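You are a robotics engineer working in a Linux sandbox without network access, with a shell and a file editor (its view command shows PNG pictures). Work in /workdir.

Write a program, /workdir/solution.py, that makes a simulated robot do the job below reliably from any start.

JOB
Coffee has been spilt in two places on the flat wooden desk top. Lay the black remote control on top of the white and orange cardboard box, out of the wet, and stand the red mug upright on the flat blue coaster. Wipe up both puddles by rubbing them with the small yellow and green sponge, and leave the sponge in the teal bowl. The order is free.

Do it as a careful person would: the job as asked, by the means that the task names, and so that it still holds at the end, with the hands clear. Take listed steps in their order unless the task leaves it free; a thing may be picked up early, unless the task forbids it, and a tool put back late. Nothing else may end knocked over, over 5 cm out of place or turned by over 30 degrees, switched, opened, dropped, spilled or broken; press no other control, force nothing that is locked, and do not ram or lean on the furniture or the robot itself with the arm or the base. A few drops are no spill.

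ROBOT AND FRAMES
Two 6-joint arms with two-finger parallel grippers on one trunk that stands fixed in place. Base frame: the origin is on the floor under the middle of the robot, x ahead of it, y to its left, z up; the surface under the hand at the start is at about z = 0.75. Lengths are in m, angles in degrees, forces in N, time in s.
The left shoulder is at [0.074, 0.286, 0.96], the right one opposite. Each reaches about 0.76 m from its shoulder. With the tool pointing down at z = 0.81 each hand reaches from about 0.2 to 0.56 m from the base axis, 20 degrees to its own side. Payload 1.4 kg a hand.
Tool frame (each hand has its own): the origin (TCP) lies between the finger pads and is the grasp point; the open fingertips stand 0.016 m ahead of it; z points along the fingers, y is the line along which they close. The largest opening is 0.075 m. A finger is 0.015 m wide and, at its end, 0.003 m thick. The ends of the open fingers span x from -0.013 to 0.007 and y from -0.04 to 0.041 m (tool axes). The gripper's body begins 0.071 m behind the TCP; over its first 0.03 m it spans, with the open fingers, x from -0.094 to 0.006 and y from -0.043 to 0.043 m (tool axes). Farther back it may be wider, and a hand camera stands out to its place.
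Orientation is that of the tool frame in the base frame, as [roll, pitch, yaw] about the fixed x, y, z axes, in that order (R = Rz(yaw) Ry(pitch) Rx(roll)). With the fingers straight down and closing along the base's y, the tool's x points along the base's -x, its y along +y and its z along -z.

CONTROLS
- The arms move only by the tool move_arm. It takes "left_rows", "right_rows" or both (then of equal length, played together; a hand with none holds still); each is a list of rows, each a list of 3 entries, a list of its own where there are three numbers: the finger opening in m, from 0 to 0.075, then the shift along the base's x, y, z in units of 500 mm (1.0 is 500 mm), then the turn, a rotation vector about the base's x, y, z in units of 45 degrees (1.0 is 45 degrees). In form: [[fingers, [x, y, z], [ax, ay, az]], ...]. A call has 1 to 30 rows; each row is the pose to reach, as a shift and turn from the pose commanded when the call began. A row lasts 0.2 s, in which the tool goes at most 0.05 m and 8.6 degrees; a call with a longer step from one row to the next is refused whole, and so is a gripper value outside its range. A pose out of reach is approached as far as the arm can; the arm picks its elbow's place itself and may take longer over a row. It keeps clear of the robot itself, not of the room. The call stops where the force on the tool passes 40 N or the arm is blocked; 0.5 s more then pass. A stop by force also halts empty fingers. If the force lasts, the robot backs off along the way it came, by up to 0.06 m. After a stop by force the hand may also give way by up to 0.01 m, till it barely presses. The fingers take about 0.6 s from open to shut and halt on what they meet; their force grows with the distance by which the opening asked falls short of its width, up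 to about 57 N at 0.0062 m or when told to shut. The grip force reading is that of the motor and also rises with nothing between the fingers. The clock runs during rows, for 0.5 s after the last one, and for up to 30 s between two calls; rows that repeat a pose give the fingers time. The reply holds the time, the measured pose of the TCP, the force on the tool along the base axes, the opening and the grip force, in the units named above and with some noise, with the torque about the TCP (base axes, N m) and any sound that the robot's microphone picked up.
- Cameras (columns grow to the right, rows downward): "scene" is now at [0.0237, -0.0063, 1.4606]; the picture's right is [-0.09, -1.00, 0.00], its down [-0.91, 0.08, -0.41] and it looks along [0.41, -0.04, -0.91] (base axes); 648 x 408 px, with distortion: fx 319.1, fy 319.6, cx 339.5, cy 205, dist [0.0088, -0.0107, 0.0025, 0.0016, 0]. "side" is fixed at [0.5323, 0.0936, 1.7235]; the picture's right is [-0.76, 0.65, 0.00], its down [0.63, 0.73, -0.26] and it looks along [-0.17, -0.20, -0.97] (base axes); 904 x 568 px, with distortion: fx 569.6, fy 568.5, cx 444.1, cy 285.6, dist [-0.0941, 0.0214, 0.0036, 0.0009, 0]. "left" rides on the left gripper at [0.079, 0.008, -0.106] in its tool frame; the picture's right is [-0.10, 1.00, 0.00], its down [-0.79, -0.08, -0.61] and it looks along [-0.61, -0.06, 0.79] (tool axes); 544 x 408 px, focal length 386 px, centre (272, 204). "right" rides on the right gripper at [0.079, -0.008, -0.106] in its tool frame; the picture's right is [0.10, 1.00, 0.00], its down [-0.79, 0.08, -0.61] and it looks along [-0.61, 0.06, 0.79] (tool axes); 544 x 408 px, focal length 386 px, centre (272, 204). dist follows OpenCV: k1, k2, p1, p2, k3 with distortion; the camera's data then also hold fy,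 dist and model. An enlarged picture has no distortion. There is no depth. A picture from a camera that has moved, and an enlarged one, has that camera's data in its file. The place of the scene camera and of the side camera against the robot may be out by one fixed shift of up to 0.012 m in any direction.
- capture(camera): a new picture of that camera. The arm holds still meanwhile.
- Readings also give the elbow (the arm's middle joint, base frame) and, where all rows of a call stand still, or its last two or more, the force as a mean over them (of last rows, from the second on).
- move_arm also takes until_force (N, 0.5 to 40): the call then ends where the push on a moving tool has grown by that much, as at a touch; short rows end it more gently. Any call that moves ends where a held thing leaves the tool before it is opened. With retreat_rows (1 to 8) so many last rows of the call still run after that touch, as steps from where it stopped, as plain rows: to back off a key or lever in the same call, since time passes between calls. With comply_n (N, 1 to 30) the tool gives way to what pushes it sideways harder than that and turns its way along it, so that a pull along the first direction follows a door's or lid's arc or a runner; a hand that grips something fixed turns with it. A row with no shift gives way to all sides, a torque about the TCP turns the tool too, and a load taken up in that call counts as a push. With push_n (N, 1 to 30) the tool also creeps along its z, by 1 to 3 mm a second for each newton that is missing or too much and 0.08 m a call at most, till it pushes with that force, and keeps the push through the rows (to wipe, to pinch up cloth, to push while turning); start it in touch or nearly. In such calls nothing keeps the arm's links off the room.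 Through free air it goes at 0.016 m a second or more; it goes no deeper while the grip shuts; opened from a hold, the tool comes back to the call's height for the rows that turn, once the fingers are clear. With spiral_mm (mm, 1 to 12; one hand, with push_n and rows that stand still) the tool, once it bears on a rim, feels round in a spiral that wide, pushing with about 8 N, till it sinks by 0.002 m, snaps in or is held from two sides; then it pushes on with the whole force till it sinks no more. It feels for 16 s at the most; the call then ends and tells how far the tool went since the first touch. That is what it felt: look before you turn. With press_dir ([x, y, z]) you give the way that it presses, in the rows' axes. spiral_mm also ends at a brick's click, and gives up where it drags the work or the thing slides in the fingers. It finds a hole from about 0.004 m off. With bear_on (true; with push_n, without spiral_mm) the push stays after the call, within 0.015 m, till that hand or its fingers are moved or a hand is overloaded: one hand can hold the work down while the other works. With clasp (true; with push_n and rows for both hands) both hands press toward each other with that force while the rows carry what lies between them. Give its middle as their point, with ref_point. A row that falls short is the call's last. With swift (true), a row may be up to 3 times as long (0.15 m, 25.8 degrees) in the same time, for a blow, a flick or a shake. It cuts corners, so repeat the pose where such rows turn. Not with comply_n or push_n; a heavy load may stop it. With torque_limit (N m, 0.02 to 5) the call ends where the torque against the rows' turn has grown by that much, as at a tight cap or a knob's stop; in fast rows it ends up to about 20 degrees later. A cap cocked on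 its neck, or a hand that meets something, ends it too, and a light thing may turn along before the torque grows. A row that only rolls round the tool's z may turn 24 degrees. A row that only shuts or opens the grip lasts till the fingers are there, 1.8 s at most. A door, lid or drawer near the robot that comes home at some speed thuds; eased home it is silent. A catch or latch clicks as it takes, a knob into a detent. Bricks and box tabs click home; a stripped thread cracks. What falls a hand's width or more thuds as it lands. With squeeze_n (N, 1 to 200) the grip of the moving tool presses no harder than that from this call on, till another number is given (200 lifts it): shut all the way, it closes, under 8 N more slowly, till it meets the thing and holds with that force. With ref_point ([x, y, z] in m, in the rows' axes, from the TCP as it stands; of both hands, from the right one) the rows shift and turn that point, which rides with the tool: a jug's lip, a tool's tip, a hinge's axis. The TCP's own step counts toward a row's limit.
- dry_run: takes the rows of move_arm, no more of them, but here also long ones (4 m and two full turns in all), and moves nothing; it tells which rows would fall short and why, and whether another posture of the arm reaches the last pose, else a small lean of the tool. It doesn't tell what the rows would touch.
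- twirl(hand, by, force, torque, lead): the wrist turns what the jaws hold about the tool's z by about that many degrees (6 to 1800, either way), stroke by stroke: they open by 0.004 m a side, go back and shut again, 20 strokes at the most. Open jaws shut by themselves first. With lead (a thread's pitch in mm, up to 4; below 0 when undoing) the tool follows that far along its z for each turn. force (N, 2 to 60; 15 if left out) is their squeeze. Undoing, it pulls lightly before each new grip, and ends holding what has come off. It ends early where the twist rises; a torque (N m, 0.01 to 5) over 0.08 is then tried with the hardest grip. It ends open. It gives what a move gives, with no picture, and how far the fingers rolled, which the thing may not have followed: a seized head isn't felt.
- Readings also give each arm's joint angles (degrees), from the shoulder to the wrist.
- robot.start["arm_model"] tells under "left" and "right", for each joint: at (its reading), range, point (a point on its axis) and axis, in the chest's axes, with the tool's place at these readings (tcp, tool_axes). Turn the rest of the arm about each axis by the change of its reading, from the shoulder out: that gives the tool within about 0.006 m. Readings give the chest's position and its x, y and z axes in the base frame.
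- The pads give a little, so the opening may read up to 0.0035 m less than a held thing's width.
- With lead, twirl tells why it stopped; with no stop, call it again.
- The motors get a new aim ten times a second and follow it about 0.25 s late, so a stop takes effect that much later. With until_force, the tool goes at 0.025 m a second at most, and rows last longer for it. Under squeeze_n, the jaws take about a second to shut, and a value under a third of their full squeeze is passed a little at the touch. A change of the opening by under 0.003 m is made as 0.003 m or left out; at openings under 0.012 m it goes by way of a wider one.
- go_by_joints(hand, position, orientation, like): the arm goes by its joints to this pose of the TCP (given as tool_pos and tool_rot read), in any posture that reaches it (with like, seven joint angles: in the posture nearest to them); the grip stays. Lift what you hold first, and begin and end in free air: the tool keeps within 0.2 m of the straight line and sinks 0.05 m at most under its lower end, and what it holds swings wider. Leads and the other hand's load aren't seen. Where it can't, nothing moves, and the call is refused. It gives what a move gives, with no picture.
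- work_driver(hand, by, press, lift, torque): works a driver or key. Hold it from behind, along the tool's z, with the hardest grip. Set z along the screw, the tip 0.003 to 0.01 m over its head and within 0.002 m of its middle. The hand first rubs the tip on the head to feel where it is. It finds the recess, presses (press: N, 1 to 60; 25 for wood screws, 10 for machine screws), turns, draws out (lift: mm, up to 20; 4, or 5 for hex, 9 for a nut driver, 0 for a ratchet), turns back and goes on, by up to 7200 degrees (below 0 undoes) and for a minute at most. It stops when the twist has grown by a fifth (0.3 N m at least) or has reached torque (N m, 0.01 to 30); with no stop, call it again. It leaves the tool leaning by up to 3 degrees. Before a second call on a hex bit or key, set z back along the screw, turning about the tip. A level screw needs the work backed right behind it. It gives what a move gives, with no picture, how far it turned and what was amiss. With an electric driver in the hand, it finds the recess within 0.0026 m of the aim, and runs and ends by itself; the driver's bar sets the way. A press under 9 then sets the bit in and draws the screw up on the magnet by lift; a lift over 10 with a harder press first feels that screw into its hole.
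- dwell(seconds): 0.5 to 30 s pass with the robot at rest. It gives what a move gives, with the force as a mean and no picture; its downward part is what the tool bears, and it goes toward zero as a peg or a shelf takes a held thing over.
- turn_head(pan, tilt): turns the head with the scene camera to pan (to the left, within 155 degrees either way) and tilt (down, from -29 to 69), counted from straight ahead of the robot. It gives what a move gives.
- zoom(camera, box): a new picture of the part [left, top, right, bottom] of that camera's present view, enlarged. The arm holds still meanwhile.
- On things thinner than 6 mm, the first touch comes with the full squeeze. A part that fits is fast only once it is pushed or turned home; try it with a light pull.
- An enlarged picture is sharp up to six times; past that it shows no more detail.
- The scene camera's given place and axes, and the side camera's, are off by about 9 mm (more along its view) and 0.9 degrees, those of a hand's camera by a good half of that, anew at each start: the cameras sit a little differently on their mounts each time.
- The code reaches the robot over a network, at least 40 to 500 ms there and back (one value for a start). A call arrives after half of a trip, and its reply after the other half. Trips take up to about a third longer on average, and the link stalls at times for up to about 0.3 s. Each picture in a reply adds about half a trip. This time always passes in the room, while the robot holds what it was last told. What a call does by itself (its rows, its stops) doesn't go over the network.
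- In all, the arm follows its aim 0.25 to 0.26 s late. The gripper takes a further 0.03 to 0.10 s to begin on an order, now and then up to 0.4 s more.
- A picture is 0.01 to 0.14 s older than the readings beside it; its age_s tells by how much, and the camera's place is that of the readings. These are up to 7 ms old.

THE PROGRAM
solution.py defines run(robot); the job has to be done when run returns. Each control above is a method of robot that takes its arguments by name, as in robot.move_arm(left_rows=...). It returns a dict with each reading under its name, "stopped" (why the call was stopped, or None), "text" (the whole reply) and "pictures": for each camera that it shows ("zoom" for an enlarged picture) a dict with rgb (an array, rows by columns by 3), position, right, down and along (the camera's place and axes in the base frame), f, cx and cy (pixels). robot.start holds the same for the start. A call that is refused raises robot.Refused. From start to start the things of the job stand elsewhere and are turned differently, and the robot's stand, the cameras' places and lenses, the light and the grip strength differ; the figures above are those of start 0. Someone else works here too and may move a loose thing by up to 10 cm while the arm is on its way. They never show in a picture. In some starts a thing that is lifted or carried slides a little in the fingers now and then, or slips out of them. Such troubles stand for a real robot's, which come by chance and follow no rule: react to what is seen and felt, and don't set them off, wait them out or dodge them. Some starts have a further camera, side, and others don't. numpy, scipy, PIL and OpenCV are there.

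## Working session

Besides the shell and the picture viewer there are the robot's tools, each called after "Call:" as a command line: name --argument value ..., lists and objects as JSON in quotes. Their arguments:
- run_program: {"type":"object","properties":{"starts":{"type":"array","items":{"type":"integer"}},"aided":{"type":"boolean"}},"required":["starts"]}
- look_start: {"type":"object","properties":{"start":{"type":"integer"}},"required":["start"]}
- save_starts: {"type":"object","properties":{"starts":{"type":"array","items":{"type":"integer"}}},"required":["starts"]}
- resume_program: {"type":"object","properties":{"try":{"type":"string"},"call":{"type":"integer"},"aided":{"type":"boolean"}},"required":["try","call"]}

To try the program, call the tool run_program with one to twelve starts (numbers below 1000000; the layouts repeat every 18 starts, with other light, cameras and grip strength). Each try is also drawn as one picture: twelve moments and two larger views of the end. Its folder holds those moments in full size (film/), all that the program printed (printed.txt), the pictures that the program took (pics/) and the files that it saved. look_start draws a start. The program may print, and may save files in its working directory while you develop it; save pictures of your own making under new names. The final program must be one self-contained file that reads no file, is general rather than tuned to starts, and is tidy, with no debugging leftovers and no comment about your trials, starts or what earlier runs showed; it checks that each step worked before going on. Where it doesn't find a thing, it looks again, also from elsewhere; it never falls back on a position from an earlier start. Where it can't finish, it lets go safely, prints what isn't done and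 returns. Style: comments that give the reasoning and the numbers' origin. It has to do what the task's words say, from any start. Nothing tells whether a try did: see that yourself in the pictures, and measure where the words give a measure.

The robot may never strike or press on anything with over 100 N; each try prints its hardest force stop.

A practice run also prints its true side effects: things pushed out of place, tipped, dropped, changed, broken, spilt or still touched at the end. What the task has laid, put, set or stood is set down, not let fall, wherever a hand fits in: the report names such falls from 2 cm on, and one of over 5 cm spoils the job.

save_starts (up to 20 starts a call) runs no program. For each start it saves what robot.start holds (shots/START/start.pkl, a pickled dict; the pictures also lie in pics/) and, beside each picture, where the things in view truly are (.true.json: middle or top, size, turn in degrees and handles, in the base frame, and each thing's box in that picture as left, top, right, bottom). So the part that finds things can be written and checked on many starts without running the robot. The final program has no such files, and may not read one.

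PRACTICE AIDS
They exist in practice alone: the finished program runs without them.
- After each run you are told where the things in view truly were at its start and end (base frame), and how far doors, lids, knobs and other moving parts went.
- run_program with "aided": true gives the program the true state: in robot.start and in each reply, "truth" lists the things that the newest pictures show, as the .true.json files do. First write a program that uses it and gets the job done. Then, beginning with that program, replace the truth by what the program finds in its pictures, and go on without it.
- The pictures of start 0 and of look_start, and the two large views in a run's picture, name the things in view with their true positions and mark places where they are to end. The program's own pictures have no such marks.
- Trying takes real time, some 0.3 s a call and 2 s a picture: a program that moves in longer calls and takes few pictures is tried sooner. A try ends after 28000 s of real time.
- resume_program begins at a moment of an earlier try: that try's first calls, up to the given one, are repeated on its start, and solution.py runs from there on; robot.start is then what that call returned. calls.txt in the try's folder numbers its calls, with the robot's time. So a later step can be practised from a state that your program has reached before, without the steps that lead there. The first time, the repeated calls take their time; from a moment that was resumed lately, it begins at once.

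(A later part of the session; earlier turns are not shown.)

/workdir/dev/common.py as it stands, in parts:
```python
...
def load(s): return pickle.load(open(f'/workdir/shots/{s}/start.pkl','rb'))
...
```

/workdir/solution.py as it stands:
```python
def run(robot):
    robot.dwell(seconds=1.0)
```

```bash
cd /workdir; cp dev/final_v19.py solution.py; cd dev; cat slips.py | head -50; python3 - <<'E'
from common import *
L=pickle.load(open('/workdir/runs/028_start535/log.pkl','rb'))
for n,k,r in L:
    if isinstance(r,dict) and r.get('truth'):
        print([t for t in r['truth'] if t['name']=='mug']); break
E
ls -d ../runs/*/log.pkl | wc -l; ls -d ../runs/*/log.pkl | cut -d/ -f3 | cut -c1-3 | uniq -c | tr '\n' ' '
```

```text
from common import *
import glob,os
for d in sorted(glob.glob('/workdir/runs/0*')):
    if not os.path.exists(d+'/printed.txt') or 'left hand): the held thing left' not in open(d+'/printed.txt').read(): continue
    L=pickle.load(open(d+'/log.pkl','rb'))
    for i,(n,k,r) in enumerate(L):
        if n=='move_arm' and r['stopped'] and 'left hand): the held' in r['stopped']:
            def T(rng,name):
                for j in rng:
                    if isinstance(L[j][2],dict):
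                        for t in L[j][2].get('truth') or []:
                            if t['name']==name: return t['centre'],t.get('yaw'),t.get('tilt')
            prev=[L[j][2] for j in range(i) if L[j][0]=='move_arm'][-1]
            print(os.path.basename(d),i,'w',prev['left_width'],'from',np.round(prev['left_tool_pos'],3),'at',np.round(r['left_tool_pos'],3),r['stopped'][8:17],'| after',T(range(i+1,len(L)),'mug' if prev['left_width']<.02 else 'remote control'))
[{'name': 'mug', 'centre': [0.399, 0.077, 0.8], 'size': [0.116, 0.078, 0.095], 'yaw': -90.0, 'tilt': 0, 'foot_top_z': [0.753, 0.848], 'handles': [[0.399, 0.023, 0.808]]}]
113
      1 002       1 003       1 004       3 005       1 006       1 007       4 008       8 009       1 012      12 013      12 014      12 015      12 019       1 022       1 023      12 024      12 025       6 026      12 028 
```

```bash
cd /workdir/dev; cat > t60.py <<'E'
from common import *
import sys
rows=[]
for f in sorted(glob.glob('/workdir/runs/0[12][0-9]_*/log.pkl')):
    run=f.split('/')[-2]
    if int(run[:3]) not in(14,15,19,24,25,28): continue
    L=pickle.load(open(f,'rb')); g=None; last=None; mug=None
    for i,(n,k,r) in enumerate(L):
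        if not isinstance(r,dict): continue
        if 'left_tool_pos' in r:
            pos=np.array(r['left_tool_pos']); w=r['left_width']; F=r['left_gripper_force']; rot=r['left_tool_rot']
            hold=0.004<w<0.016 and F>2
            if hold and g is None: g=(pos,rot,mug,r['time'])
            if not hold and g is not None:
                if r.get('stopped'): print(run,i,'SLIP after',round(r['time']-g[3],1),'s, moved',np.round(np.linalg.norm(pos-g[0]),3),'dz',np.round(pos[2]-g[0][2],3),r['stopped'][:18])
                g=None
        for t in r.get('truth') or []:
            if t['name']=='mug':
                mug=t
                if g and g[2]:
                    base=np.array([0.0535,0.286]); reach=np.linalg.norm(pos[:2]-base)
                    rows.append((run,i,reach,np.linalg.norm(g[0][:2]-base),(pos[2]-g[0][2])*1000,(t['centre'][2]-g[2]['centre'][2])*1000,(t['foot_top_z'][0]-.753)*1000,t['tilt']))
pickle.dump(rows,open('t60.pkl','wb'))
A=np.array([r[2:] for r in rows],float)
air=A[:,4]>16
lift=air&(np.abs(A[:,0]-A[:,1])<.025); hov=air&~lift
for nm,m in(('lift',lift),('hover',hov)):
    B=A[m]; print(nm,len(B),'read dz',np.percentile(B[:,2],[0,10,50,90,100]),'true foot',np.percentile(B[:,4],[0,10,50,90,100]),'sag',np.percentile(B[:,2]-B[:,3],[0,10,50,90,100]),'tilt',np.percentile(B[:,5],[0,10,50,90,100]))
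import matplotlib; matplotlib.use('Agg'); import matplotlib.pyplot as P
E
python3 t60.py 2>&1 | tail -30
```

```text
014_start29 30 SLIP after 1.8 s, moved 0.04 dz 0.04 stopped in row 5 (
014_start45 26 SLIP after 9.2 s, moved 0.204 dz 0.079 stopped in row 18 
015_start29 26 SLIP after 3.0 s, moved 0.055 dz 0.054 stopped in row 1 (
025_start396 27 SLIP after 8.2 s, moved 0.105 dz 0.057 stopped in row 6 (
028_start535 72 SLIP after 7.3 s, moved 0.098 dz 0.056 stopped in row 6 (
028_start535 93 SLIP after 6.7 s, moved 0.085 dz 0.057 stopped in row 5 (
lift 377 read dz [ 6.1 22.  40.5 44.3 48.5] true foot [16. 23. 36. 49. 58.] sag [-4.7  -1.28  1.8   4.6   8.3 ] tilt [0. 1. 3. 6. 9.]
hover 923 read dz [14.5  26.52 39.7  53.   89.6 ] true foot [16. 19. 31. 46. 88.] sag [-9.3 -2.8  2.6  7.9 15. ] tilt [ 0.  1.  5.  7. 11.]
Traceback (most recent call last):
  File "/workdir/dev/t60.py", line 29, in <module>
    import matplotlib; matplotlib.use('Agg'); import matplotlib.pyplot as P
    ^^^^^^^^^^^^^^^^^
ModuleNotFoundError: No module named 'matplotlib'
```

```bash
cd /workdir/dev; sed -i "s/for t in r.get('truth') or \[\]:/for t in (r.get('truth') or []) if n in('zoom','capture','start') else []:/; /matplotlib/d" t60.py; cat >> t60.py <<'E'
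B=A[hov]
for lo,hi in((.3,.5),(.5,.55),(.55,.6),(.6,.65),(.65,.8)):
    m=(B[:,0]>lo)&(B[:,0]<=hi)&(B[:,2]>42)
    if m.any(): print(lo,hi,m.sum(),'read dz',np.percentile(B[m,2],[0,50,100]),'foot',np.percentile(B[m,4],[0,50,100]),'loss',np.percentile(B[m,2]-B[m,4],[0,10,50,90,100]),'tilt',np.percentile(B[m,5],[0,50,100]))
B=A[lift]; print('lift loss',np.percentile(B[:,2]-B[:,4],[0,10,50,90,100]))
E
python3 t60.py 2>&1 | tail -9
```

```text
028_start535 93 SLIP after 6.7 s, moved 0.085 dz 0.057 stopped in row 5 (
lift 97 read dz [32.6  40.86 43.   44.94 48.5 ] true foot [24. 32. 39. 53. 58.] sag [-3.3  -0.86  1.8   4.3   7.6 ] tilt [0. 1. 3. 6. 9.]
hover 112 read dz [29.1  39.05 48.95 56.94 68.7 ] true foot [16. 29. 40. 53. 62.] sag [-8.   -2.36  3.55  9.61 14.8 ] tilt [ 0.  1.  5.  7. 11.]
0.3 0.5 14 read dz [43.8 53.7 60.3] foot [29.  45.5 58. ] loss [-12.7  -10.75  10.65  19.    19.4 ] tilt [ 1.   5.5 11. ]
0.5 0.55 37 read dz [43.8 51.8 57.5] foot [28. 41. 55.] loss [-0.    3.12 10.3  17.2  20.  ] tilt [ 3.  5. 10.]
0.55 0.6 21 read dz [42.5 50.6 60.2] foot [28. 45. 54.] loss [-1.4 -0.2  4.6 13.6 23.8] tilt [0. 3. 7.]
0.6 0.65 16 read dz [43.6 48.8 54.8] foot [33.  40.5 55. ] loss [-3.  -2.1  9.2 14.1 14.3] tilt [1. 5. 9.]
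0.65 0.8 1 read dz [68.7 68.7 68.7] foot [62. 62. 62.] loss [6.7 6.7 6.7 6.7 6.7] tilt [1. 1. 1.]
lift loss [-12.4   -8.38   3.1   10.04  17.9 ]
```

```bash
cd /workdir; cat > dev/exp_slip.py <<'E'
import numpy as np
def mug(r):
    t=[t for t in r.get('truth') or [] if t['name']=='mug']
    return t and (t[0]['centre'],t[0]['foot_top_z'],t[0]['tilt'],t[0]['yaw'])
def run(robot):
    r=robot.start; print('start',r['time'],r['left_tool_pos'],mug(r))
    way=np.array([WAY[0],WAY[1],0.]); n=int(np.linalg.norm(way)/PACE)+1
    rows=[[0.0,((way*k/n+np.array([0,0,DZ*min(k/2,1)+RISE*k/n]))/0.5).tolist(),[0,0,0]] for k in range(1,n+1)]
    r=robot.move_arm(left_rows=rows[:30]); print(n,r['time'],r['stopped'],r['left_tool_pos'],r['left_width'],r['left_gripper_force'],r['text'][-200:])
    r=robot.capture(camera='scene'); print(mug(r))
    robot.dwell(seconds=1.5); r=robot.capture(camera='scene'); print(mug(r))
E
(echo "WAY=(0.15,0.10);PACE=0.02;DZ=0.0;RISE=0.012"; cat dev/exp_slip.py) > solution.py
```

```text
(no output)
```

Call:
resume_program --try "029_start605" --call 26 --aided true

```text
start 605: the program ran to its end; ended at 35 s after 4 calls; force stops 0; side effects: red mug tipped; sponge was laid on the spill, not wiped over it; picture: runs/032_start605/film.png
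truly, at the start (base frame, m): remote control middle [0.579, 0.008, 0.76], turned -87.0 degrees; thermal box middle [0.38, 0.239, 0.783], turned -153.0 degrees; mug middle [0.399, 0.079, 0.8], turned 156.0 degrees; printed coaster middle [0.567, 0.172, 0.76], turned 160.0 degrees; sponge middle [0.282, -0.16, 0.766]; food bowl middle [0.386, -0.316, 0.771], turned -4.0 degrees; black keyboard mute key middle [0.4, 0.372, 0.774], slid to -0.0 (shut 0.0, open 0.004); black keyboard number pad enter key middle [0.419, 0.372, 0.774], slid to -0.0 (shut 0.0, open 0.004); black keyboard calc key middle [0.438, 0.373, 0.774], slid to -0.0 (shut 0.0, open 0.004); black keyboard number pad dot key middle [0.4, 0.391, 0.774], slid to -0.0 (shut 0.0, open 0.004); black keyboard number pad three key middle [0.419, 0.391, 0.774], slid to -0.0 (shut 0.0, open 0.004); black keyboard plus key middle [0.457, 0.373, 0.774], slid to -0.0 (shut 0.0, open 0.004); remote control dimmer key middle [0.574, -0.001, 0.771], slid to -0.0 (shut 0.0, open 0.002); black keyboard number pad six key middle [0.438, 0.392, 0.774], slid to -0.0 (shut 0.0, open 0.004); black keyboard number pad zero key middle [0.399, 0.41, 0.774], slid to -0.0 (shut 0.0, open 0.004); black keyboard number pad minus key middle [0.476, 0.374, 0.774], slid to -0.0 (shut 0.0, open 0.004)
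truly, at the end (base frame, m): remote control middle [0.579, 0.008, 0.76], turned -87.0 degrees; thermal box middle [0.379, 0.24, 0.783], turned -153.0 degrees; mug middle [0.464, 0.174, 0.797], turned -162.0 degrees; printed coaster middle [0.567, 0.172, 0.76], turned 160.0 degrees; sponge middle [0.282, -0.16, 0.766]; food bowl middle [0.386, -0.316, 0.771], turned -4.0 degrees; remote control brighter key middle [0.598, 0.018, 0.771], slid to -0.0 (shut 0.0, open 0.002); remote control dimmer key middle [0.574, -0.001, 0.771], slid to -0.0 (shut 0.0, open 0.002); black keyboard rec key middle [0.495, 0.374, 0.774], slid to -0.0 (shut 0.0, open 0.004); remote control power key middle [0.646, 0.021, 0.771], slid to -0.0 (shut 0.0, open 0.002); black keyboard number pad minus key middle [0.476, 0.374, 0.774], slid to -0.0 (shut 0.0, open 0.004); remote control input key middle [0.624, 0.001, 0.771], slid to -0.0 (shut 0.0, open 0.002); black keyboard plus key middle [0.457, 0.373, 0.774], slid to -0.0 (shut 0.0, open 0.004); black keyboard calc key middle [0.438, 0.373, 0.774], slid to -0.0 (shut 0.0, open 0.004); black keyboard pgdn key middle [0.495, 0.393, 0.774], slid to -0.0 (shut 0.0, open 0.004); black keyboard number pad enter key middle [0.419, 0.372, 0.774], slid to -0.0 (shut 0.0, open 0.004)
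truly, parts that move: black keyboard mute key slides from 0 (shut) to 4 (open) mm: -0 at the start, -0 to -0 on the way, -0 at the end; black keyboard number pad enter key slides from 0 (shut) to 4 (open) mm: -0 at the start, -0 to -0 on the way, -0 at the end; black keyboard calc key slides from 0 (shut) to 4 (open) mm: -0 at the start, -0 to -0 on the way, -0 at the end; black keyboard number pad dot key slides from 0 (shut) to 4 (open) mm: -0 at the start, -0 to -0 on the way, -0 at the end; black keyboard number pad three key slides from 0 (shut) to 4 (open) mm: -0 at the start, -0 to -0 on the way, -0 at the end; black keyboard plus key slides from 0 (shut) to 4 (open) mm: -0 at the start, -0 to -0 on the way, -0 at the end; remote control dimmer key slides from 0 (shut) to 2 (open) mm: -0 at the start, -0 to -0 on the way, -0 at the end; black keyboard number pad six key slides from 0 (shut) to 4 (open) mm: -0 at the start, -0 to -0 on the way, -0 at the end
start 30.2 [0.4009, 0.105, 0.884] ([0.394, 0.083, 0.84], [0.789, 0.891], 3, 155.0)
10 32.8 stopped in row 8 (left hand): the held thing left the tool; the commanded pose is now the measured one [0.5222, 0.1749, 0.9144] 0.0 38.2 9599]
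chest axes: [[1.0, 0.0, 0.0], [0.0, 1.0, 0.0], [0.0, 0.0, 1.0]]
head pan, tilt: [0.0, 58.0]
stopped in row 8 (left hand): the held thing left the tool; the commanded pose is now the measured one
([0.464, 0.174, 0.797], [0.714, 0.88], 46, -162.0)
([0.464, 0.174, 0.797], [0.714, 0.88], 46, -162.0)
```

```bash
cd /workdir; (echo "WAY=(0.15,0.10);PACE=0.02;DZ=-0.012;RISE=0.012"; cat dev/exp_slip.py) > solution.py; sed -i "s/,r\['text'\]\[-200:\]//" solution.py dev/exp_slip.py
```

```text
(no output)
```

Call:
resume_program --try "029_start605" --call 26 --aided true

```text
start 605: the program ran to its end; ended at 35 s after 4 calls; force stops 0; side effects: red mug tipped; sponge was laid on the spill, not wiped over it; picture: runs/033_start605/film.png
truly, at the start (base frame, m): remote control middle [0.579, 0.008, 0.76], turned -87.0 degrees; thermal box middle [0.38, 0.239, 0.783], turned -153.0 degrees; mug middle [0.399, 0.079, 0.8], turned 156.0 degrees; printed coaster middle [0.567, 0.172, 0.76], turned 160.0 degrees; sponge middle [0.282, -0.16, 0.766]; food bowl middle [0.386, -0.316, 0.771], turned -4.0 degrees; black keyboard mute key middle [0.4, 0.372, 0.774], slid to -0.0 (shut 0.0, open 0.004); black keyboard number pad enter key middle [0.419, 0.372, 0.774], slid to -0.0 (shut 0.0, open 0.004); black keyboard calc key middle [0.438, 0.373, 0.774], slid to -0.0 (shut 0.0, open 0.004); black keyboard number pad dot key middle [0.4, 0.391, 0.774], slid to -0.0 (shut 0.0, open 0.004); black keyboard number pad three key middle [0.419, 0.391, 0.774], slid to -0.0 (shut 0.0, open 0.004); black keyboard plus key middle [0.457, 0.373, 0.774], slid to -0.0 (shut 0.0, open 0.004); remote control dimmer key middle [0.574, -0.001, 0.771], slid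 to -0.0 (shut 0.0, open 0.002); black keyboard number pad six key middle [0.438, 0.392, 0.774], slid to -0.0 (shut 0.0, open 0.004); black keyboard number pad zero key middle [0.399, 0.41, 0.774], slid to -0.0 (shut 0.0, open 0.004); black keyboard number pad minus key middle [0.476, 0.374, 0.774], slid to -0.0 (shut 0.0, open 0.004)
truly, at the end (base frame, m): remote control middle [0.579, 0.008, 0.76], turned -87.0 degrees; thermal box middle [0.38, 0.239, 0.783], turned -153.0 degrees; mug middle [0.426, 0.123, 0.784], turned 112.0 degrees; printed coaster middle [0.567, 0.172, 0.76], turned 160.0 degrees; sponge middle [0.282, -0.16, 0.766]; food bowl middle [0.386, -0.316, 0.771], turned -4.0 degrees; remote control brighter key middle [0.598, 0.018, 0.771], slid to -0.0 (shut 0.0, open 0.002); remote control dimmer key middle [0.574, -0.001, 0.771], slid to -0.0 (shut 0.0, open 0.002); black keyboard rec key middle [0.495, 0.374, 0.774], slid to -0.0 (shut 0.0, open 0.004); remote control power key middle [0.646, 0.021, 0.771], slid to -0.0 (shut 0.0, open 0.002); black keyboard number pad minus key middle [0.476, 0.374, 0.774], slid to -0.0 (shut 0.0, open 0.004); remote control input key middle [0.624, 0.001, 0.771], slid to -0.0 (shut 0.0, open 0.002); black keyboard plus key middle [0.457, 0.373, 0.774], slid to -0.0 (shut 0.0, open 0.004); black keyboard calc key middle [0.438, 0.373, 0.774], slid to -0.0 (shut 0.0, open 0.004); black keyboard pgdn key middle [0.495, 0.393, 0.774], slid to -0.0 (shut 0.0, open 0.004); black keyboard star key middle [0.476, 0.393, 0.774], slid to -0.0 (shut 0.0, open 0.004)
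truly, parts that move: black keyboard mute key slides from 0 (shut) to 4 (open) mm: -0 at the start, -0 to -0 on the way, -0 at the end; black keyboard number pad enter key slides from 0 (shut) to 4 (open) mm: -0 at the start, -0 to -0 on the way, -0 at the end; black keyboard calc key slides from 0 (shut) to 4 (open) mm: -0 at the start, -0 to -0 on the way, -0 at the end; black keyboard number pad dot key slides from 0 (shut) to 4 (open) mm: -0 at the start, -0 to -0 on the way, -0 at the end; black keyboard number pad three key slides from 0 (shut) to 4 (open) mm: -0 at the start, -0 to -0 on the way, -0 at the end; black keyboard plus key slides from 0 (shut) to 4 (open) mm: -0 at the start, -0 to -0 on the way, -0 at the end; remote control dimmer key slides from 0 (shut) to 2 (open) mm: -0 at the start, -0 to -0 on the way, -0 at the end; black keyboard number pad six key slides from 0 (shut) to 4 (open) mm: -0 at the start, -0 to -0 on the way, -0 at the end
start 30.2 [0.4009, 0.105, 0.884] ([0.394, 0.083, 0.84], [0.789, 0.891], 3, 155.0)
10 32.8 stopped in row 8 (left hand): the held thing left the tool; the commanded pose is now the measured one [0.5252, 0.1776, 0.9028] 0.0 38.2
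([0.426, 0.123, 0.784], [0.722, 0.845], 89, 112.0)
([0.426, 0.123, 0.784], [0.722, 0.845], 89, 112.0)
```

```bash
cd /workdir; (echo "WAY=(0.17,-0.04);PACE=0.02;DZ=0.0;RISE=0.012"; cat dev/exp_slip.py) > solution.py
```

```text
(no output)
```

Call:
resume_program --try "029_start605" --call 26 --aided true

```text
start 605: the program ran to its end; ended at 34 s after 4 calls; force stops 0; side effects: sponge was laid on the spill, not wiped over it; picture: runs/034_start605/film.png
truly, at the start (base frame, m): remote control middle [0.579, 0.008, 0.76], turned -87.0 degrees; thermal box middle [0.38, 0.239, 0.783], turned -153.0 degrees; mug middle [0.399, 0.079, 0.8], turned 156.0 degrees; printed coaster middle [0.567, 0.172, 0.76], turned 160.0 degrees; sponge middle [0.282, -0.16, 0.766]; food bowl middle [0.386, -0.316, 0.771], turned -4.0 degrees; black keyboard mute key middle [0.4, 0.372, 0.774], slid to -0.0 (shut 0.0, open 0.004); black keyboard number pad enter key middle [0.419, 0.372, 0.774], slid to -0.0 (shut 0.0, open 0.004); black keyboard calc key middle [0.438, 0.373, 0.774], slid to -0.0 (shut 0.0, open 0.004); black keyboard number pad dot key middle [0.4, 0.391, 0.774], slid to -0.0 (shut 0.0, open 0.004); black keyboard number pad three key middle [0.419, 0.391, 0.774], slid to -0.0 (shut 0.0, open 0.004); black keyboard plus key middle [0.457, 0.373, 0.774], slid to -0.0 (shut 0.0, open 0.004); remote control dimmer key middle [0.574, -0.001, 0.771], slid to -0.0 (shut 0.0, open 0.002); black keyboard number pad six key middle [0.438, 0.392, 0.774], slid to -0.0 (shut 0.0, open 0.004); black keyboard number pad zero key middle [0.399, 0.41, 0.774], slid to -0.0 (shut 0.0, open 0.004); black keyboard number pad minus key middle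 [0.476, 0.374, 0.774], slid to -0.0 (shut 0.0, open 0.004)
truly, at the end (base frame, m): remote control middle [0.579, 0.008, 0.76], turned -87.0 degrees; thermal box middle [0.38, 0.239, 0.783], turned -153.0 degrees; mug middle [0.497, 0.095, 0.8], turned 166.0 degrees; printed coaster middle [0.567, 0.172, 0.76], turned 160.0 degrees; sponge middle [0.282, -0.16, 0.766]; food bowl middle [0.386, -0.316, 0.771], turned -4.0 degrees; remote control dimmer key middle [0.574, -0.001, 0.771], slid to -0.0 (shut 0.0, open 0.002); remote control brighter key middle [0.598, 0.018, 0.771], slid to -0.0 (shut 0.0, open 0.002); remote control input key middle [0.624, 0.001, 0.771], slid to -0.0 (shut 0.0, open 0.002); remote control power key middle [0.646, 0.021, 0.771], slid to -0.0 (shut 0.0, open 0.002); leather wallet middle [0.613, -0.087, 0.757]; black keyboard rec key middle [0.495, 0.374, 0.774], slid to -0.0 (shut 0.0, open 0.004); black keyboard number pad minus key middle [0.476, 0.374, 0.774], slid to -0.0 (shut 0.0, open 0.004); black keyboard plus key middle [0.457, 0.373, 0.774], slid to -0.0 (shut 0.0, open 0.004); black keyboard calc key middle [0.438, 0.373, 0.774], slid to -0.0 (shut 0.0, open 0.004); microphone middle [0.6, 0.297, 1.174], turned to -0.0 degrees (shut -35.0, open 35.0)
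truly, parts that move: black keyboard mute key slides from 0 (shut) to 4 (open) mm: -0 at the start, -0 to -0 on the way, -0 at the end; black keyboard number pad enter key slides from 0 (shut) to 4 (open) mm: -0 at the start, -0 to -0 on the way, -0 at the end; black keyboard calc key slides from 0 (shut) to 4 (open) mm: -0 at the start, -0 to -0 on the way, -0 at the end; black keyboard number pad dot key slides from 0 (shut) to 4 (open) mm: -0 at the start, -0 to -0 on the way, -0 at the end; black keyboard number pad three key slides from 0 (shut) to 4 (open) mm: -0 at the start, -0 to -0 on the way, -0 at the end; black keyboard plus key slides from 0 (shut) to 4 (open) mm: -0 at the start, -0 to -0 on the way, -0 at the end; remote control dimmer key slides from 0 (shut) to 2 (open) mm: -0 at the start, -0 to -0 on the way, -0 at the end; black keyboard number pad six key slides from 0 (shut) to 4 (open) mm: -0 at the start, -0 to -0 on the way, -0 at the end
start 30.2 [0.4009, 0.105, 0.884] ([0.394, 0.083, 0.84], [0.789, 0.891], 3, 155.0)
9 32.3 stopped in row 7 (left hand): the held thing left the tool; the commanded pose is now the measured one [0.5356, 0.0696, 0.9182] 0.0 38.2
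([0.497, 0.094, 0.801], [0.752, 0.849], 1, 166.0)
([0.497, 0.095, 0.8], [0.753, 0.848], 0, 166.0)
```

```bash
cd /workdir; cat > dev/exp_slip.py <<'E'
import numpy as np
def mug(r):
    t=[t for t in r.get('truth') or [] if t['name']=='mug']
    return t and (t[0]['centre'],t[0]['foot_top_z'],t[0]['tilt'],t[0]['yaw'])
def run(robot):
    r=robot.start; print('start',r['time'],r['left_tool_pos'],r['left_width'],mug(r))
    for way in LEGS:
        way=np.array(way); n=int(np.linalg.norm(way)/PACE)+1
        r=robot.move_arm(left_rows=[[0.0,(way*k/n/0.5).tolist(),[0,0,0]] for k in range(1,n+1)])
        print(n,r['time'],(r['stopped'] or '')[:18],r['left_tool_pos'],r['left_width'],r['left_gripper_force'],mug(robot.capture(camera='scene')))
        if r['stopped']: break
    robot.dwell(seconds=1.5); r=robot.capture(camera='scene'); print(mug(r))
E
(echo "LEGS=[(0.045,0.03,-0.015),(0.105,0.07,0.004)];PACE=0.02"; cat dev/exp_slip.py) > solution.py
```

```text
(no output)
```

Call:
resume_program --try "029_start605" --call 26 --aided true

```text
start 605: the program ran to its end; ended at 36 s after 6 calls; force stops 0; side effects: red mug tipped; sponge was laid on the spill, not wiped over it; picture: runs/035_start605/film.png
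truly, at the start (base frame, m): remote control middle [0.579, 0.008, 0.76], turned -87.0 degrees; thermal box middle [0.38, 0.239, 0.783], turned -153.0 degrees; mug middle [0.399, 0.079, 0.8], turned 156.0 degrees; printed coaster middle [0.567, 0.172, 0.76], turned 160.0 degrees; sponge middle [0.282, -0.16, 0.766]; food bowl middle [0.386, -0.316, 0.771], turned -4.0 degrees; black keyboard mute key middle [0.4, 0.372, 0.774], slid to -0.0 (shut 0.0, open 0.004); black keyboard number pad enter key middle [0.419, 0.372, 0.774], slid to -0.0 (shut 0.0, open 0.004); black keyboard calc key middle [0.438, 0.373, 0.774], slid to -0.0 (shut 0.0, open 0.004); black keyboard number pad dot key middle [0.4, 0.391, 0.774], slid to -0.0 (shut 0.0, open 0.004); black keyboard number pad three key middle [0.419, 0.391, 0.774], slid to -0.0 (shut 0.0, open 0.004); black keyboard plus key middle [0.457, 0.373, 0.774], slid to -0.0 (shut 0.0, open 0.004); remote control dimmer key middle [0.574, -0.001, 0.771], slid to -0.0 (shut 0.0, open 0.002); black keyboard number pad six key middle [0.438, 0.392, 0.774], slid to -0.0 (shut 0.0, open 0.004); black keyboard number pad zero key middle [0.399, 0.41, 0.774], slid to -0.0 (shut 0.0, open 0.004); black keyboard number pad minus key middle [0.476, 0.374, 0.774], slid to -0.0 (shut 0.0, open 0.004)
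truly, at the end (base frame, m): remote control middle [0.579, 0.008, 0.76], turned -87.0 degrees; thermal box middle [0.38, 0.239, 0.783], turned -153.0 degrees; mug middle [0.452, 0.094, 0.784], turned 154.0 degrees; printed coaster middle [0.567, 0.172, 0.76], turned 160.0 degrees; sponge middle [0.282, -0.16, 0.766]; food bowl middle [0.386, -0.316, 0.771], turned -4.0 degrees; remote control brighter key middle [0.598, 0.018, 0.771], slid to -0.0 (shut 0.0, open 0.002); remote control dimmer key middle [0.574, -0.001, 0.771], slid to -0.0 (shut 0.0, open 0.002); black keyboard rec key middle [0.495, 0.374, 0.774], slid to -0.0 (shut 0.0, open 0.004); black keyboard number pad minus key middle [0.476, 0.374, 0.774], slid to -0.0 (shut 0.0, open 0.004); remote control power key middle [0.646, 0.021, 0.771], slid to -0.0 (shut 0.0, open 0.002); black keyboard plus key middle [0.457, 0.373, 0.774], slid to -0.0 (shut 0.0, open 0.004); remote control input key middle [0.624, 0.001, 0.771], slid to -0.0 (shut 0.0, open 0.002); black keyboard calc key middle [0.438, 0.373, 0.774], slid to -0.0 (shut 0.0, open 0.004); black keyboard pgdn key middle [0.495, 0.393, 0.774], slid to -0.0 (shut 0.0, open 0.004); black keyboard star key middle [0.476, 0.393, 0.774], slid to -0.0 (shut 0.0, open 0.004)
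truly, parts that move: black keyboard mute key slides from 0 (shut) to 4 (open) mm: -0 at the start, -0 to -0 on the way, -0 at the end; black keyboard number pad enter key slides from 0 (shut) to 4 (open) mm: -0 at the start, -0 to -0 on the way, -0 at the end; black keyboard calc key slides from 0 (shut) to 4 (open) mm: -0 at the start, -0 to -0 on the way, -0 at the end; black keyboard number pad dot key slides from 0 (shut) to 4 (open) mm: -0 at the start, -0 to -0 on the way, -0 at the end; black keyboard number pad three key slides from 0 (shut) to 4 (open) mm: -0 at the start, -0 to -0 on the way, -0 at the end; black keyboard plus key slides from 0 (shut) to 4 (open) mm: -0 at the start, -0 to -0 on the way, -0 at the end; remote control dimmer key slides from 0 (shut) to 2 (open) mm: -0 at the start, -0 to -0 on the way, -0 at the end; black keyboard number pad six key slides from 0 (shut) to 4 (open) mm: -0 at the start, -0 to -0 on the way, -0 at the end
start 30.2 [0.4009, 0.105, 0.884] 0.0081 ([0.394, 0.083, 0.84], [0.789, 0.891], 3, 155.0)
3 31.4  [0.4446, 0.1354, 0.878] 0.0081 54.2 ([0.438, 0.112, 0.835], [0.784, 0.885], 3, 155.0)
7 33.6 stopped in row 6 ( [0.5376, 0.1844, 0.8922] 0.0 38.4 ([0.452, 0.094, 0.784], [0.722, 0.845], 89, 154.0)
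([0.452, 0.094, 0.784], [0.722, 0.845], 89, 154.0)
```

```bash
cd /workdir; (echo "LEGS=[(0.045,-0.01,-0.024),(0.04,-0.01,0),(0.04,-0.01,0),(0.04,-0.01,0),(0.02,0,0)];PACE=0.02"; cat dev/exp_slip.py) > solution.py
```

```text
(no output)
```

Call:
resume_program --try "029_start605" --call 26 --aided true

```text
start 605: the program ran to its end; ended at 37 s after 8 calls; force stops 0; side effects: red mug tipped; sponge was laid on the spill, not wiped over it; picture: runs/036_start605/film.png
truly, at the start (base frame, m): remote control middle [0.579, 0.008, 0.76], turned -87.0 degrees; thermal box middle [0.38, 0.239, 0.783], turned -153.0 degrees; mug middle [0.399, 0.079, 0.8], turned 156.0 degrees; printed coaster middle [0.567, 0.172, 0.76], turned 160.0 degrees; sponge middle [0.282, -0.16, 0.766]; food bowl middle [0.386, -0.316, 0.771], turned -4.0 degrees; black keyboard mute key middle [0.4, 0.372, 0.774], slid to -0.0 (shut 0.0, open 0.004); black keyboard number pad enter key middle [0.419, 0.372, 0.774], slid to -0.0 (shut 0.0, open 0.004); black keyboard calc key middle [0.438, 0.373, 0.774], slid to -0.0 (shut 0.0, open 0.004); black keyboard number pad dot key middle [0.4, 0.391, 0.774], slid to -0.0 (shut 0.0, open 0.004); black keyboard number pad three key middle [0.419, 0.391, 0.774], slid to -0.0 (shut 0.0, open 0.004); black keyboard plus key middle [0.457, 0.373, 0.774], slid to -0.0 (shut 0.0, open 0.004); remote control dimmer key middle [0.574, -0.001, 0.771], slid to -0.0 (shut 0.0, open 0.002); black keyboard number pad six key middle [0.438, 0.392, 0.774], slid to -0.0 (shut 0.0, open 0.004); black keyboard number pad zero key middle [0.399, 0.41, 0.774], slid to -0.0 (shut 0.0, open 0.004); black keyboard number pad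 minus key middle [0.476, 0.374, 0.774], slid to -0.0 (shut 0.0, open 0.004)
truly, at the end (base frame, m): remote control middle [0.579, 0.008, 0.76], turned -87.0 degrees; thermal box middle [0.38, 0.239, 0.783], turned -153.0 degrees; mug middle [0.503, 0.108, 0.789], turned 175.0 degrees; printed coaster middle [0.567, 0.172, 0.76], turned 160.0 degrees; sponge middle [0.282, -0.16, 0.766]; food bowl middle [0.386, -0.316, 0.771], turned -4.0 degrees; remote control dimmer key middle [0.575, -0.002, 0.771], slid to -0.0 (shut 0.0, open 0.002); remote control brighter key middle [0.599, 0.018, 0.771], slid to -0.0 (shut 0.0, open 0.002); remote control input key middle [0.625, 0.001, 0.771], slid to -0.0 (shut 0.0, open 0.002); remote control power key middle [0.646, 0.02, 0.771], slid to -0.0 (shut 0.0, open 0.002); leather wallet middle [0.613, -0.087, 0.757]; black keyboard rec key middle [0.495, 0.374, 0.774], slid to -0.0 (shut 0.0, open 0.004); black keyboard number pad minus key middle [0.476, 0.374, 0.774], slid to -0.0 (shut 0.0, open 0.004); black keyboard plus key middle [0.457, 0.373, 0.774], slid to -0.0 (shut 0.0, open 0.004); black keyboard calc key middle [0.438, 0.373, 0.774], slid to -0.0 (shut 0.0, open 0.004); black keyboard number pad enter key middle [0.419, 0.372, 0.774], slid to -0.0 (shut 0.0, open 0.004)
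truly, parts that move: black keyboard mute key slides from 0 (shut) to 4 (open) mm: -0 at the start, -0 to -0 on the way, -0 at the end; black keyboard number pad enter key slides from 0 (shut) to 4 (open) mm: -0 at the start, -0 to -0 on the way, -0 at the end; black keyboard calc key slides from 0 (shut) to 4 (open) mm: -0 at the start, -0 to -0 on the way, -0 at the end; black keyboard number pad dot key slides from 0 (shut) to 4 (open) mm: -0 at the start, -0 to -0 on the way, -0 at the end; black keyboard number pad three key slides from 0 (shut) to 4 (open) mm: -0 at the start, -0 to -0 on the way, -0 at the end; black keyboard plus key slides from 0 (shut) to 4 (open) mm: -0 at the start, -0 to -0 on the way, -0 at the end; remote control dimmer key slides from 0 (shut) to 2 (open) mm: -0 at the start, -0 to -0 on the way, -0 at the end; black keyboard number pad six key slides from 0 (shut) to 4 (open) mm: -0 at the start, -0 to -0 on the way, -0 at the end
start 30.2 [0.4009, 0.105, 0.884] 0.0081 ([0.394, 0.083, 0.84], [0.789, 0.891], 3, 155.0)
3 31.4  [0.4436, 0.0972, 0.8672] 0.0081 54.2 ([0.437, 0.074, 0.824], [0.773, 0.874], 3, 155.0)
3 32.6  [0.4855, 0.0835, 0.867] 0.0081 54.4 ([0.479, 0.059, 0.824], [0.774, 0.873], 3, 155.0)
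3 34.5 stopped in row 3 ( [0.5352, 0.0666, 0.8843] 0.0 38.1 ([0.503, 0.108, 0.789], [0.714, 0.863], 77, 175.0)
([0.503, 0.108, 0.789], [0.714, 0.863], 77, 175.0)
```

```bash
cd /workdir; (echo "LEGS=[(0.0,0.05,0.008),(0.08,0.04,0.0)];PACE=0.02"; cat dev/exp_slip.py) > solution.py
```

```text
(no output)
```

Call:
resume_program --try "029_start605" --call 26 --aided true

```text
start 605: the program ran to its end; ended at 36 s after 6 calls; force stops 0; side effects: red mug tipped; sponge was laid on the spill, not wiped over it; picture: runs/037_start605/film.png
truly, at the start (base frame, m): remote control middle [0.579, 0.008, 0.76], turned -87.0 degrees; thermal box middle [0.38, 0.239, 0.783], turned -153.0 degrees; mug middle [0.399, 0.079, 0.8], turned 156.0 degrees; printed coaster middle [0.567, 0.172, 0.76], turned 160.0 degrees; sponge middle [0.282, -0.16, 0.766]; food bowl middle [0.386, -0.316, 0.771], turned -4.0 degrees; black keyboard mute key middle [0.4, 0.372, 0.774], slid to -0.0 (shut 0.0, open 0.004); black keyboard number pad enter key middle [0.419, 0.372, 0.774], slid to -0.0 (shut 0.0, open 0.004); black keyboard calc key middle [0.438, 0.373, 0.774], slid to -0.0 (shut 0.0, open 0.004); black keyboard number pad dot key middle [0.4, 0.391, 0.774], slid to -0.0 (shut 0.0, open 0.004); black keyboard number pad three key middle [0.419, 0.391, 0.774], slid to -0.0 (shut 0.0, open 0.004); black keyboard plus key middle [0.457, 0.373, 0.774], slid to -0.0 (shut 0.0, open 0.004); remote control dimmer key middle [0.574, -0.001, 0.771], slid to -0.0 (shut 0.0, open 0.002); black keyboard number pad six key middle [0.438, 0.392, 0.774], slid to -0.0 (shut 0.0, open 0.004); black keyboard number pad zero key middle [0.399, 0.41, 0.774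], slid to -0.0 (shut 0.0, open 0.004); black keyboard number pad minus key middle [0.476, 0.374, 0.774], slid to -0.0 (shut 0.0, open 0.004)
truly, at the end (base frame, m): remote control middle [0.579, 0.008, 0.76], turned -87.0 degrees; thermal box middle [0.379, 0.242, 0.783], turned -151.0 degrees; mug middle [0.449, 0.141, 0.784], turned -180.0 degrees; printed coaster middle [0.567, 0.172, 0.76], turned 160.0 degrees; sponge middle [0.282, -0.16, 0.766]; food bowl middle [0.386, -0.316, 0.771], turned -4.0 degrees; black keyboard number pad minus key middle [0.476, 0.374, 0.774], slid to -0.0 (shut 0.0, open 0.004); black keyboard rec key middle [0.495, 0.374, 0.774], slid to -0.0 (shut 0.0, open 0.004); black keyboard plus key middle [0.457, 0.373, 0.774], slid to -0.0 (shut 0.0, open 0.004); black keyboard calc key middle [0.438, 0.373, 0.774], slid to -0.0 (shut 0.0, open 0.004); black keyboard number pad enter key middle [0.419, 0.372, 0.774], slid to -0.0 (shut 0.0, open 0.004); black keyboard mute key middle [0.4, 0.372, 0.774], slid to -0.0 (shut 0.0, open 0.004); black keyboard star key middle [0.476, 0.393, 0.774], slid to -0.0 (shut 0.0, open 0.004); black keyboard pgdn key middle [0.495, 0.393, 0.774], slid to -0.0 (shut 0.0, open 0.004); remote control brighter key middle [0.598, 0.018, 0.771], slid to -0.0 (shut 0.0, open 0.002); black keyboard number pad nine key middle [0.457, 0.392, 0.774], slid to -0.0 (shut 0.0, open 0.004)
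truly, parts that move: black keyboard mute key slides from 0 (shut) to 4 (open) mm: -0 at the start, -0 to -0 on the way, -0 at the end; black keyboard number pad enter key slides from 0 (shut) to 4 (open) mm: -0 at the start, -0 to -0 on the way, -0 at the end; black keyboard calc key slides from 0 (shut) to 4 (open) mm: -0 at the start, -0 to -0 on the way, -0 at the end; black keyboard number pad dot key slides from 0 (shut) to 4 (open) mm: -0 at the start, -0 to -0 on the way, -0 at the end; black keyboard number pad three key slides from 0 (shut) to 4 (open) mm: -0 at the start, -0 to -0 on the way, -0 at the end; black keyboard plus key slides from 0 (shut) to 4 (open) mm: -0 at the start, -0 to -0 on the way, -0 at the end; remote control dimmer key slides from 0 (shut) to 2 (open) mm: -0 at the start, -0 to -0 on the way, -0 at the end; black keyboard number pad six key slides from 0 (shut) to 4 (open) mm: -0 at the start, -0 to -0 on the way, -0 at the end
start 30.2 [0.4009, 0.105, 0.884] 0.0081 ([0.394, 0.083, 0.84], [0.789, 0.891], 3, 155.0)
3 31.4  [0.4014, 0.154, 0.8975] 0.0081 54.2 ([0.394, 0.13, 0.854], [0.803, 0.904], 3, 155.0)
5 33.5 stopped in row 5 ( [0.4892, 0.1885, 0.913] 0.0 38.4 ([0.449, 0.141, 0.784], [0.722, 0.845], 89, -180.0)
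([0.449, 0.141, 0.784], [0.722, 0.845], 89, -180.0)
```

```bash
cd /workdir; (echo "LEGS=[(0.15,0.10,0.012)];PACE=0.007"; cat dev/exp_slip.py) > solution.py
```

```text
(no output)
```

Call:
resume_program --try "029_start605" --call 26 --aided true

```text
start 605: the program ran to its end; ended at 36 s after 4 calls; force stops 0; side effects: red mug tipped; red mug was dropped, not set down; sponge was laid on the spill, not wiped over it; picture: runs/038_start605/film.png
truly, at the start (base frame, m): remote control middle [0.579, 0.008, 0.76], turned -87.0 degrees; thermal box middle [0.38, 0.239, 0.783], turned -153.0 degrees; mug middle [0.399, 0.079, 0.8], turned 156.0 degrees; printed coaster middle [0.567, 0.172, 0.76], turned 160.0 degrees; sponge middle [0.282, -0.16, 0.766]; food bowl middle [0.386, -0.316, 0.771], turned -4.0 degrees; black keyboard mute key middle [0.4, 0.372, 0.774], slid to -0.0 (shut 0.0, open 0.004); black keyboard number pad enter key middle [0.419, 0.372, 0.774], slid to -0.0 (shut 0.0, open 0.004); black keyboard calc key middle [0.438, 0.373, 0.774], slid to -0.0 (shut 0.0, open 0.004); black keyboard number pad dot key middle [0.4, 0.391, 0.774], slid to -0.0 (shut 0.0, open 0.004); black keyboard number pad three key middle [0.419, 0.391, 0.774], slid to -0.0 (shut 0.0, open 0.004); black keyboard plus key middle [0.457, 0.373, 0.774], slid to -0.0 (shut 0.0, open 0.004); remote control dimmer key middle [0.574, -0.001, 0.771], slid to -0.0 (shut 0.0, open 0.002); black keyboard number pad six key middle [0.438, 0.392, 0.774], slid to -0.0 (shut 0.0, open 0.004); black keyboard number pad zero key middle [0.399, 0.41, 0.774], slid to -0.0 (shut 0.0, open 0.004); black keyboard number pad minus key middle [0.476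, 0.374, 0.774], slid to -0.0 (shut 0.0, open 0.004)
truly, at the end (base frame, m): remote control middle [0.579, 0.008, 0.76], turned -87.0 degrees; thermal box middle [0.38, 0.239, 0.783], turned -153.0 degrees; mug middle [0.423, 0.11, 0.784], turned 102.0 degrees; printed coaster middle [0.567, 0.172, 0.76], turned 160.0 degrees; sponge middle [0.282, -0.16, 0.766]; food bowl middle [0.386, -0.316, 0.771], turned -4.0 degrees; remote control brighter key middle [0.598, 0.018, 0.771], slid to -0.0 (shut 0.0, open 0.002); remote control dimmer key middle [0.574, -0.001, 0.771], slid to -0.0 (shut 0.0, open 0.002); remote control input key middle [0.624, 0.001, 0.771], slid to -0.0 (shut 0.0, open 0.002); remote control power key middle [0.646, 0.021, 0.771], slid to -0.0 (shut 0.0, open 0.002); black keyboard rec key middle [0.495, 0.374, 0.774], slid to -0.0 (shut 0.0, open 0.004); black keyboard number pad minus key middle [0.476, 0.374, 0.774], slid to -0.0 (shut 0.0, open 0.004); black keyboard plus key middle [0.457, 0.373, 0.774], slid to -0.0 (shut 0.0, open 0.004); black keyboard calc key middle [0.438, 0.373, 0.774], slid to -0.0 (shut 0.0, open 0.004); black keyboard number pad enter key middle [0.419, 0.372, 0.774], slid to -0.0 (shut 0.0, open 0.004); black keyboard mute key middle [0.4, 0.372, 0.774], slid to -0.0 (shut 0.0, open 0.004)
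truly, parts that move: black keyboard mute key slides from 0 (shut) to 4 (open) mm: -0 at the start, -0 to -0 on the way, -0 at the end; black keyboard number pad enter key slides from 0 (shut) to 4 (open) mm: -0 at the start, -0 to -0 on the way, -0 at the end; black keyboard calc key slides from 0 (shut) to 4 (open) mm: -0 at the start, -0 to -0 on the way, -0 at the end; black keyboard number pad dot key slides from 0 (shut) to 4 (open) mm: -0 at the start, -0 to -0 on the way, -0 at the end; black keyboard number pad three key slides from 0 (shut) to 4 (open) mm: -0 at the start, -0 to -0 on the way, -0 at the end; black keyboard plus key slides from 0 (shut) to 4 (open) mm: -0 at the start, -0 to -0 on the way, -0 at the end; remote control dimmer key slides from 0 (shut) to 2 (open) mm: -0 at the start, -0 to -0 on the way, -0 at the end; black keyboard number pad six key slides from 0 (shut) to 4 (open) mm: -0 at the start, -0 to -0 on the way, -0 at the end
start 30.2 [0.4009, 0.105, 0.884] 0.0081 ([0.394, 0.083, 0.84], [0.789, 0.891], 3, 155.0)
26 34.3 stopped in row 16  [0.4955, 0.1567, 0.9136] 0.0 38.2 ([0.423, 0.11, 0.784], [0.722, 0.845], 89, 102.0)
([0.423, 0.11, 0.784], [0.722, 0.845], 89, 102.0)
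```

```bash
cd /workdir; cat > dev/exp_slip2.py <<'E'
import numpy as np
def mug(r):
    t=[t for t in r.get('truth') or [] if t['name']=='mug']
    if not t: return None
    t=t[0]; y=np.radians(t['yaw']); c=np.array(t['centre'])-0.019*np.array([np.cos(y),np.sin(y),0])
    return (c-r['left_tool_pos']).round(3).tolist(),t['foot_top_z'][0],t['tilt']
def run(robot):
    def go(w,way,pace=0.02,**k):
        way=np.array(way,float); n=max(int(np.linalg.norm(way)/pace)+1,2)
        return robot.move_arm(left_rows=[[w,(way*j/n/0.5).tolist(),[0,0,0]] for j in range(1,n+1)],**k)
    r=go(0.05,(0,0,-DEEP)); k={'squeeze_n':SQ} if SQ else {}
    r=go(0.0,(0,0,0),**k); r=go(0.0,(0,0,0)); z=r['left_tool_pos'][2]
    r=go(0.0,(0,0,LIFT),0.012); r=go(0.0,(0,0,z+LIFT-r['left_tool_pos'][2]))
    print('held',z,r['left_tool_pos'],r['left_width'],r['left_gripper_force'],mug(robot.capture(camera='scene')))
    r=go(0.0,WAY); print((r['stopped'] or '')[:18],r['left_tool_pos'],r['left_width'])
    robot.dwell(seconds=1.0); print(mug(robot.capture(camera='scene')))
E
(echo "DEEP=0.009;SQ=0;LIFT=0.045;WAY=(0.15,-0.07,0.012)"; cat dev/exp_slip2.py) > solution.py
```

```text
(no output)
```

Call:
resume_program --try "029_start605" --call 22 --aided true

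```text
start 605: the program crashed; ended at 32 s after 6 calls; force stops 0; side effects: red mug is still touched; sponge was laid on the spill, not wiped over it; picture: runs/039_start605/film.png
truly, at the start (base frame, m): remote control middle [0.579, 0.008, 0.76], turned -87.0 degrees; thermal box middle [0.38, 0.239, 0.783], turned -153.0 degrees; mug middle [0.399, 0.079, 0.8], turned 156.0 degrees; printed coaster middle [0.567, 0.172, 0.76], turned 160.0 degrees; sponge middle [0.282, -0.16, 0.766]; food bowl middle [0.386, -0.316, 0.771], turned -4.0 degrees; black keyboard mute key middle [0.4, 0.372, 0.774], slid to -0.0 (shut 0.0, open 0.004); black keyboard number pad enter key middle [0.419, 0.372, 0.774], slid to -0.0 (shut 0.0, open 0.004); black keyboard calc key middle [0.438, 0.373, 0.774], slid to -0.0 (shut 0.0, open 0.004); black keyboard number pad dot key middle [0.4, 0.391, 0.774], slid to -0.0 (shut 0.0, open 0.004); black keyboard number pad three key middle [0.419, 0.391, 0.774], slid to -0.0 (shut 0.0, open 0.004); black keyboard plus key middle [0.457, 0.373, 0.774], slid to -0.0 (shut 0.0, open 0.004); remote control dimmer key middle [0.574, -0.001, 0.771], slid to -0.0 (shut 0.0, open 0.002); black keyboard number pad six key middle [0.438, 0.392, 0.774], slid to -0.0 (shut 0.0, open 0.004); black keyboard number pad zero key middle [0.399, 0.41, 0.774], slid to -0.0 (shut 0.0, open 0.004); black keyboard number pad minus key middle [0.476, 0.374, 0.774], slid to -0.0 (shut 0.0, open 0.004)
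truly, at the end (base frame, m): remote control middle [0.579, 0.008, 0.76], turned -87.0 degrees; thermal box middle [0.38, 0.239, 0.783], turned -153.0 degrees; mug middle [0.385, 0.092, 0.839], turned 152.0 degrees; printed coaster middle [0.567, 0.172, 0.76], turned 160.0 degrees; sponge middle [0.282, -0.16, 0.766]; food bowl middle [0.386, -0.316, 0.771], turned -4.0 degrees; remote control dimmer key middle [0.574, -0.001, 0.771], slid to -0.0 (shut 0.0, open 0.002); remote control brighter key middle [0.598, 0.018, 0.771], slid to -0.0 (shut 0.0, open 0.002); black keyboard mute key middle [0.4, 0.372, 0.774], slid to -0.0 (shut 0.0, open 0.004); black keyboard number pad enter key middle [0.419, 0.372, 0.774], slid to -0.0 (shut 0.0, open 0.004); remote control input key middle [0.624, 0.001, 0.771], slid to -0.0 (shut 0.0, open 0.002); black keyboard calc key middle [0.438, 0.373, 0.774], slid to -0.0 (shut 0.0, open 0.004); black keyboard plus key middle [0.457, 0.373, 0.774], slid to -0.0 (shut 0.0, open 0.004); black keyboard number pad minus key middle [0.476, 0.374, 0.774], slid to -0.0 (shut 0.0, open 0.004); remote control power key middle [0.646, 0.021, 0.771], slid to -0.0 (shut 0.0, open 0.002); black keyboard number pad dot key middle [0.4, 0.391, 0.774], slid to -0.0 (shut 0.0, open 0.004)
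truly, parts that move: black keyboard mute key slides from 0 (shut) to 4 (open) mm: -0 at the start, -0 to -0 on the way, -0 at the end; black keyboard number pad enter key slides from 0 (shut) to 4 (open) mm: -0 at the start, -0 to -0 on the way, -0 at the end; black keyboard calc key slides from 0 (shut) to 4 (open) mm: -0 at the start, -0 to -0 on the way, -0 at the end; black keyboard number pad dot key slides from 0 (shut) to 4 (open) mm: -0 at the start, -0 to -0 on the way, -0 at the end; black keyboard number pad three key slides from 0 (shut) to 4 (open) mm: -0 at the start, -0 to -0 on the way, -0 at the end; black keyboard plus key slides from 0 (shut) to 4 (open) mm: -0 at the start, -0 to -0 on the way, -0 at the end; remote control dimmer key slides from 0 (shut) to 2 (open) mm: -0 at the start, -0 to -0 on the way, -0 at the end; black keyboard number pad six key slides from 0 (shut) to 4 (open) mm: -0 at the start, -0 to -0 on the way, -0 at the end
Traceback (most recent call last):
  File "solution.py", line 15, in run
    print('held',z,r['left_tool_pos'],r['left_width'],r['left_gripper_force'],mug(robot.capture(camera='scene')))
                                                                              ~~~^^^^^^^^^^^^^^^^^^^^^^^^^^^^^^^
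  File "solution.py", line 7, in mug
    return (c-r['left_tool_pos']).round(3).tolist(),t['foot_top_z'][0],t['tilt']
              ~^^^^^^^^^^^^^^^^^
KeyError: 'left_tool_pos'
```

```bash
cd /workdir; (echo "DEEP=0.0;SQ=25;LIFT=0.045;WAY=(0.15,-0.07,0.012)"; cat dev/exp_slip2.py) > solution.py
```

```text
(no output)
```

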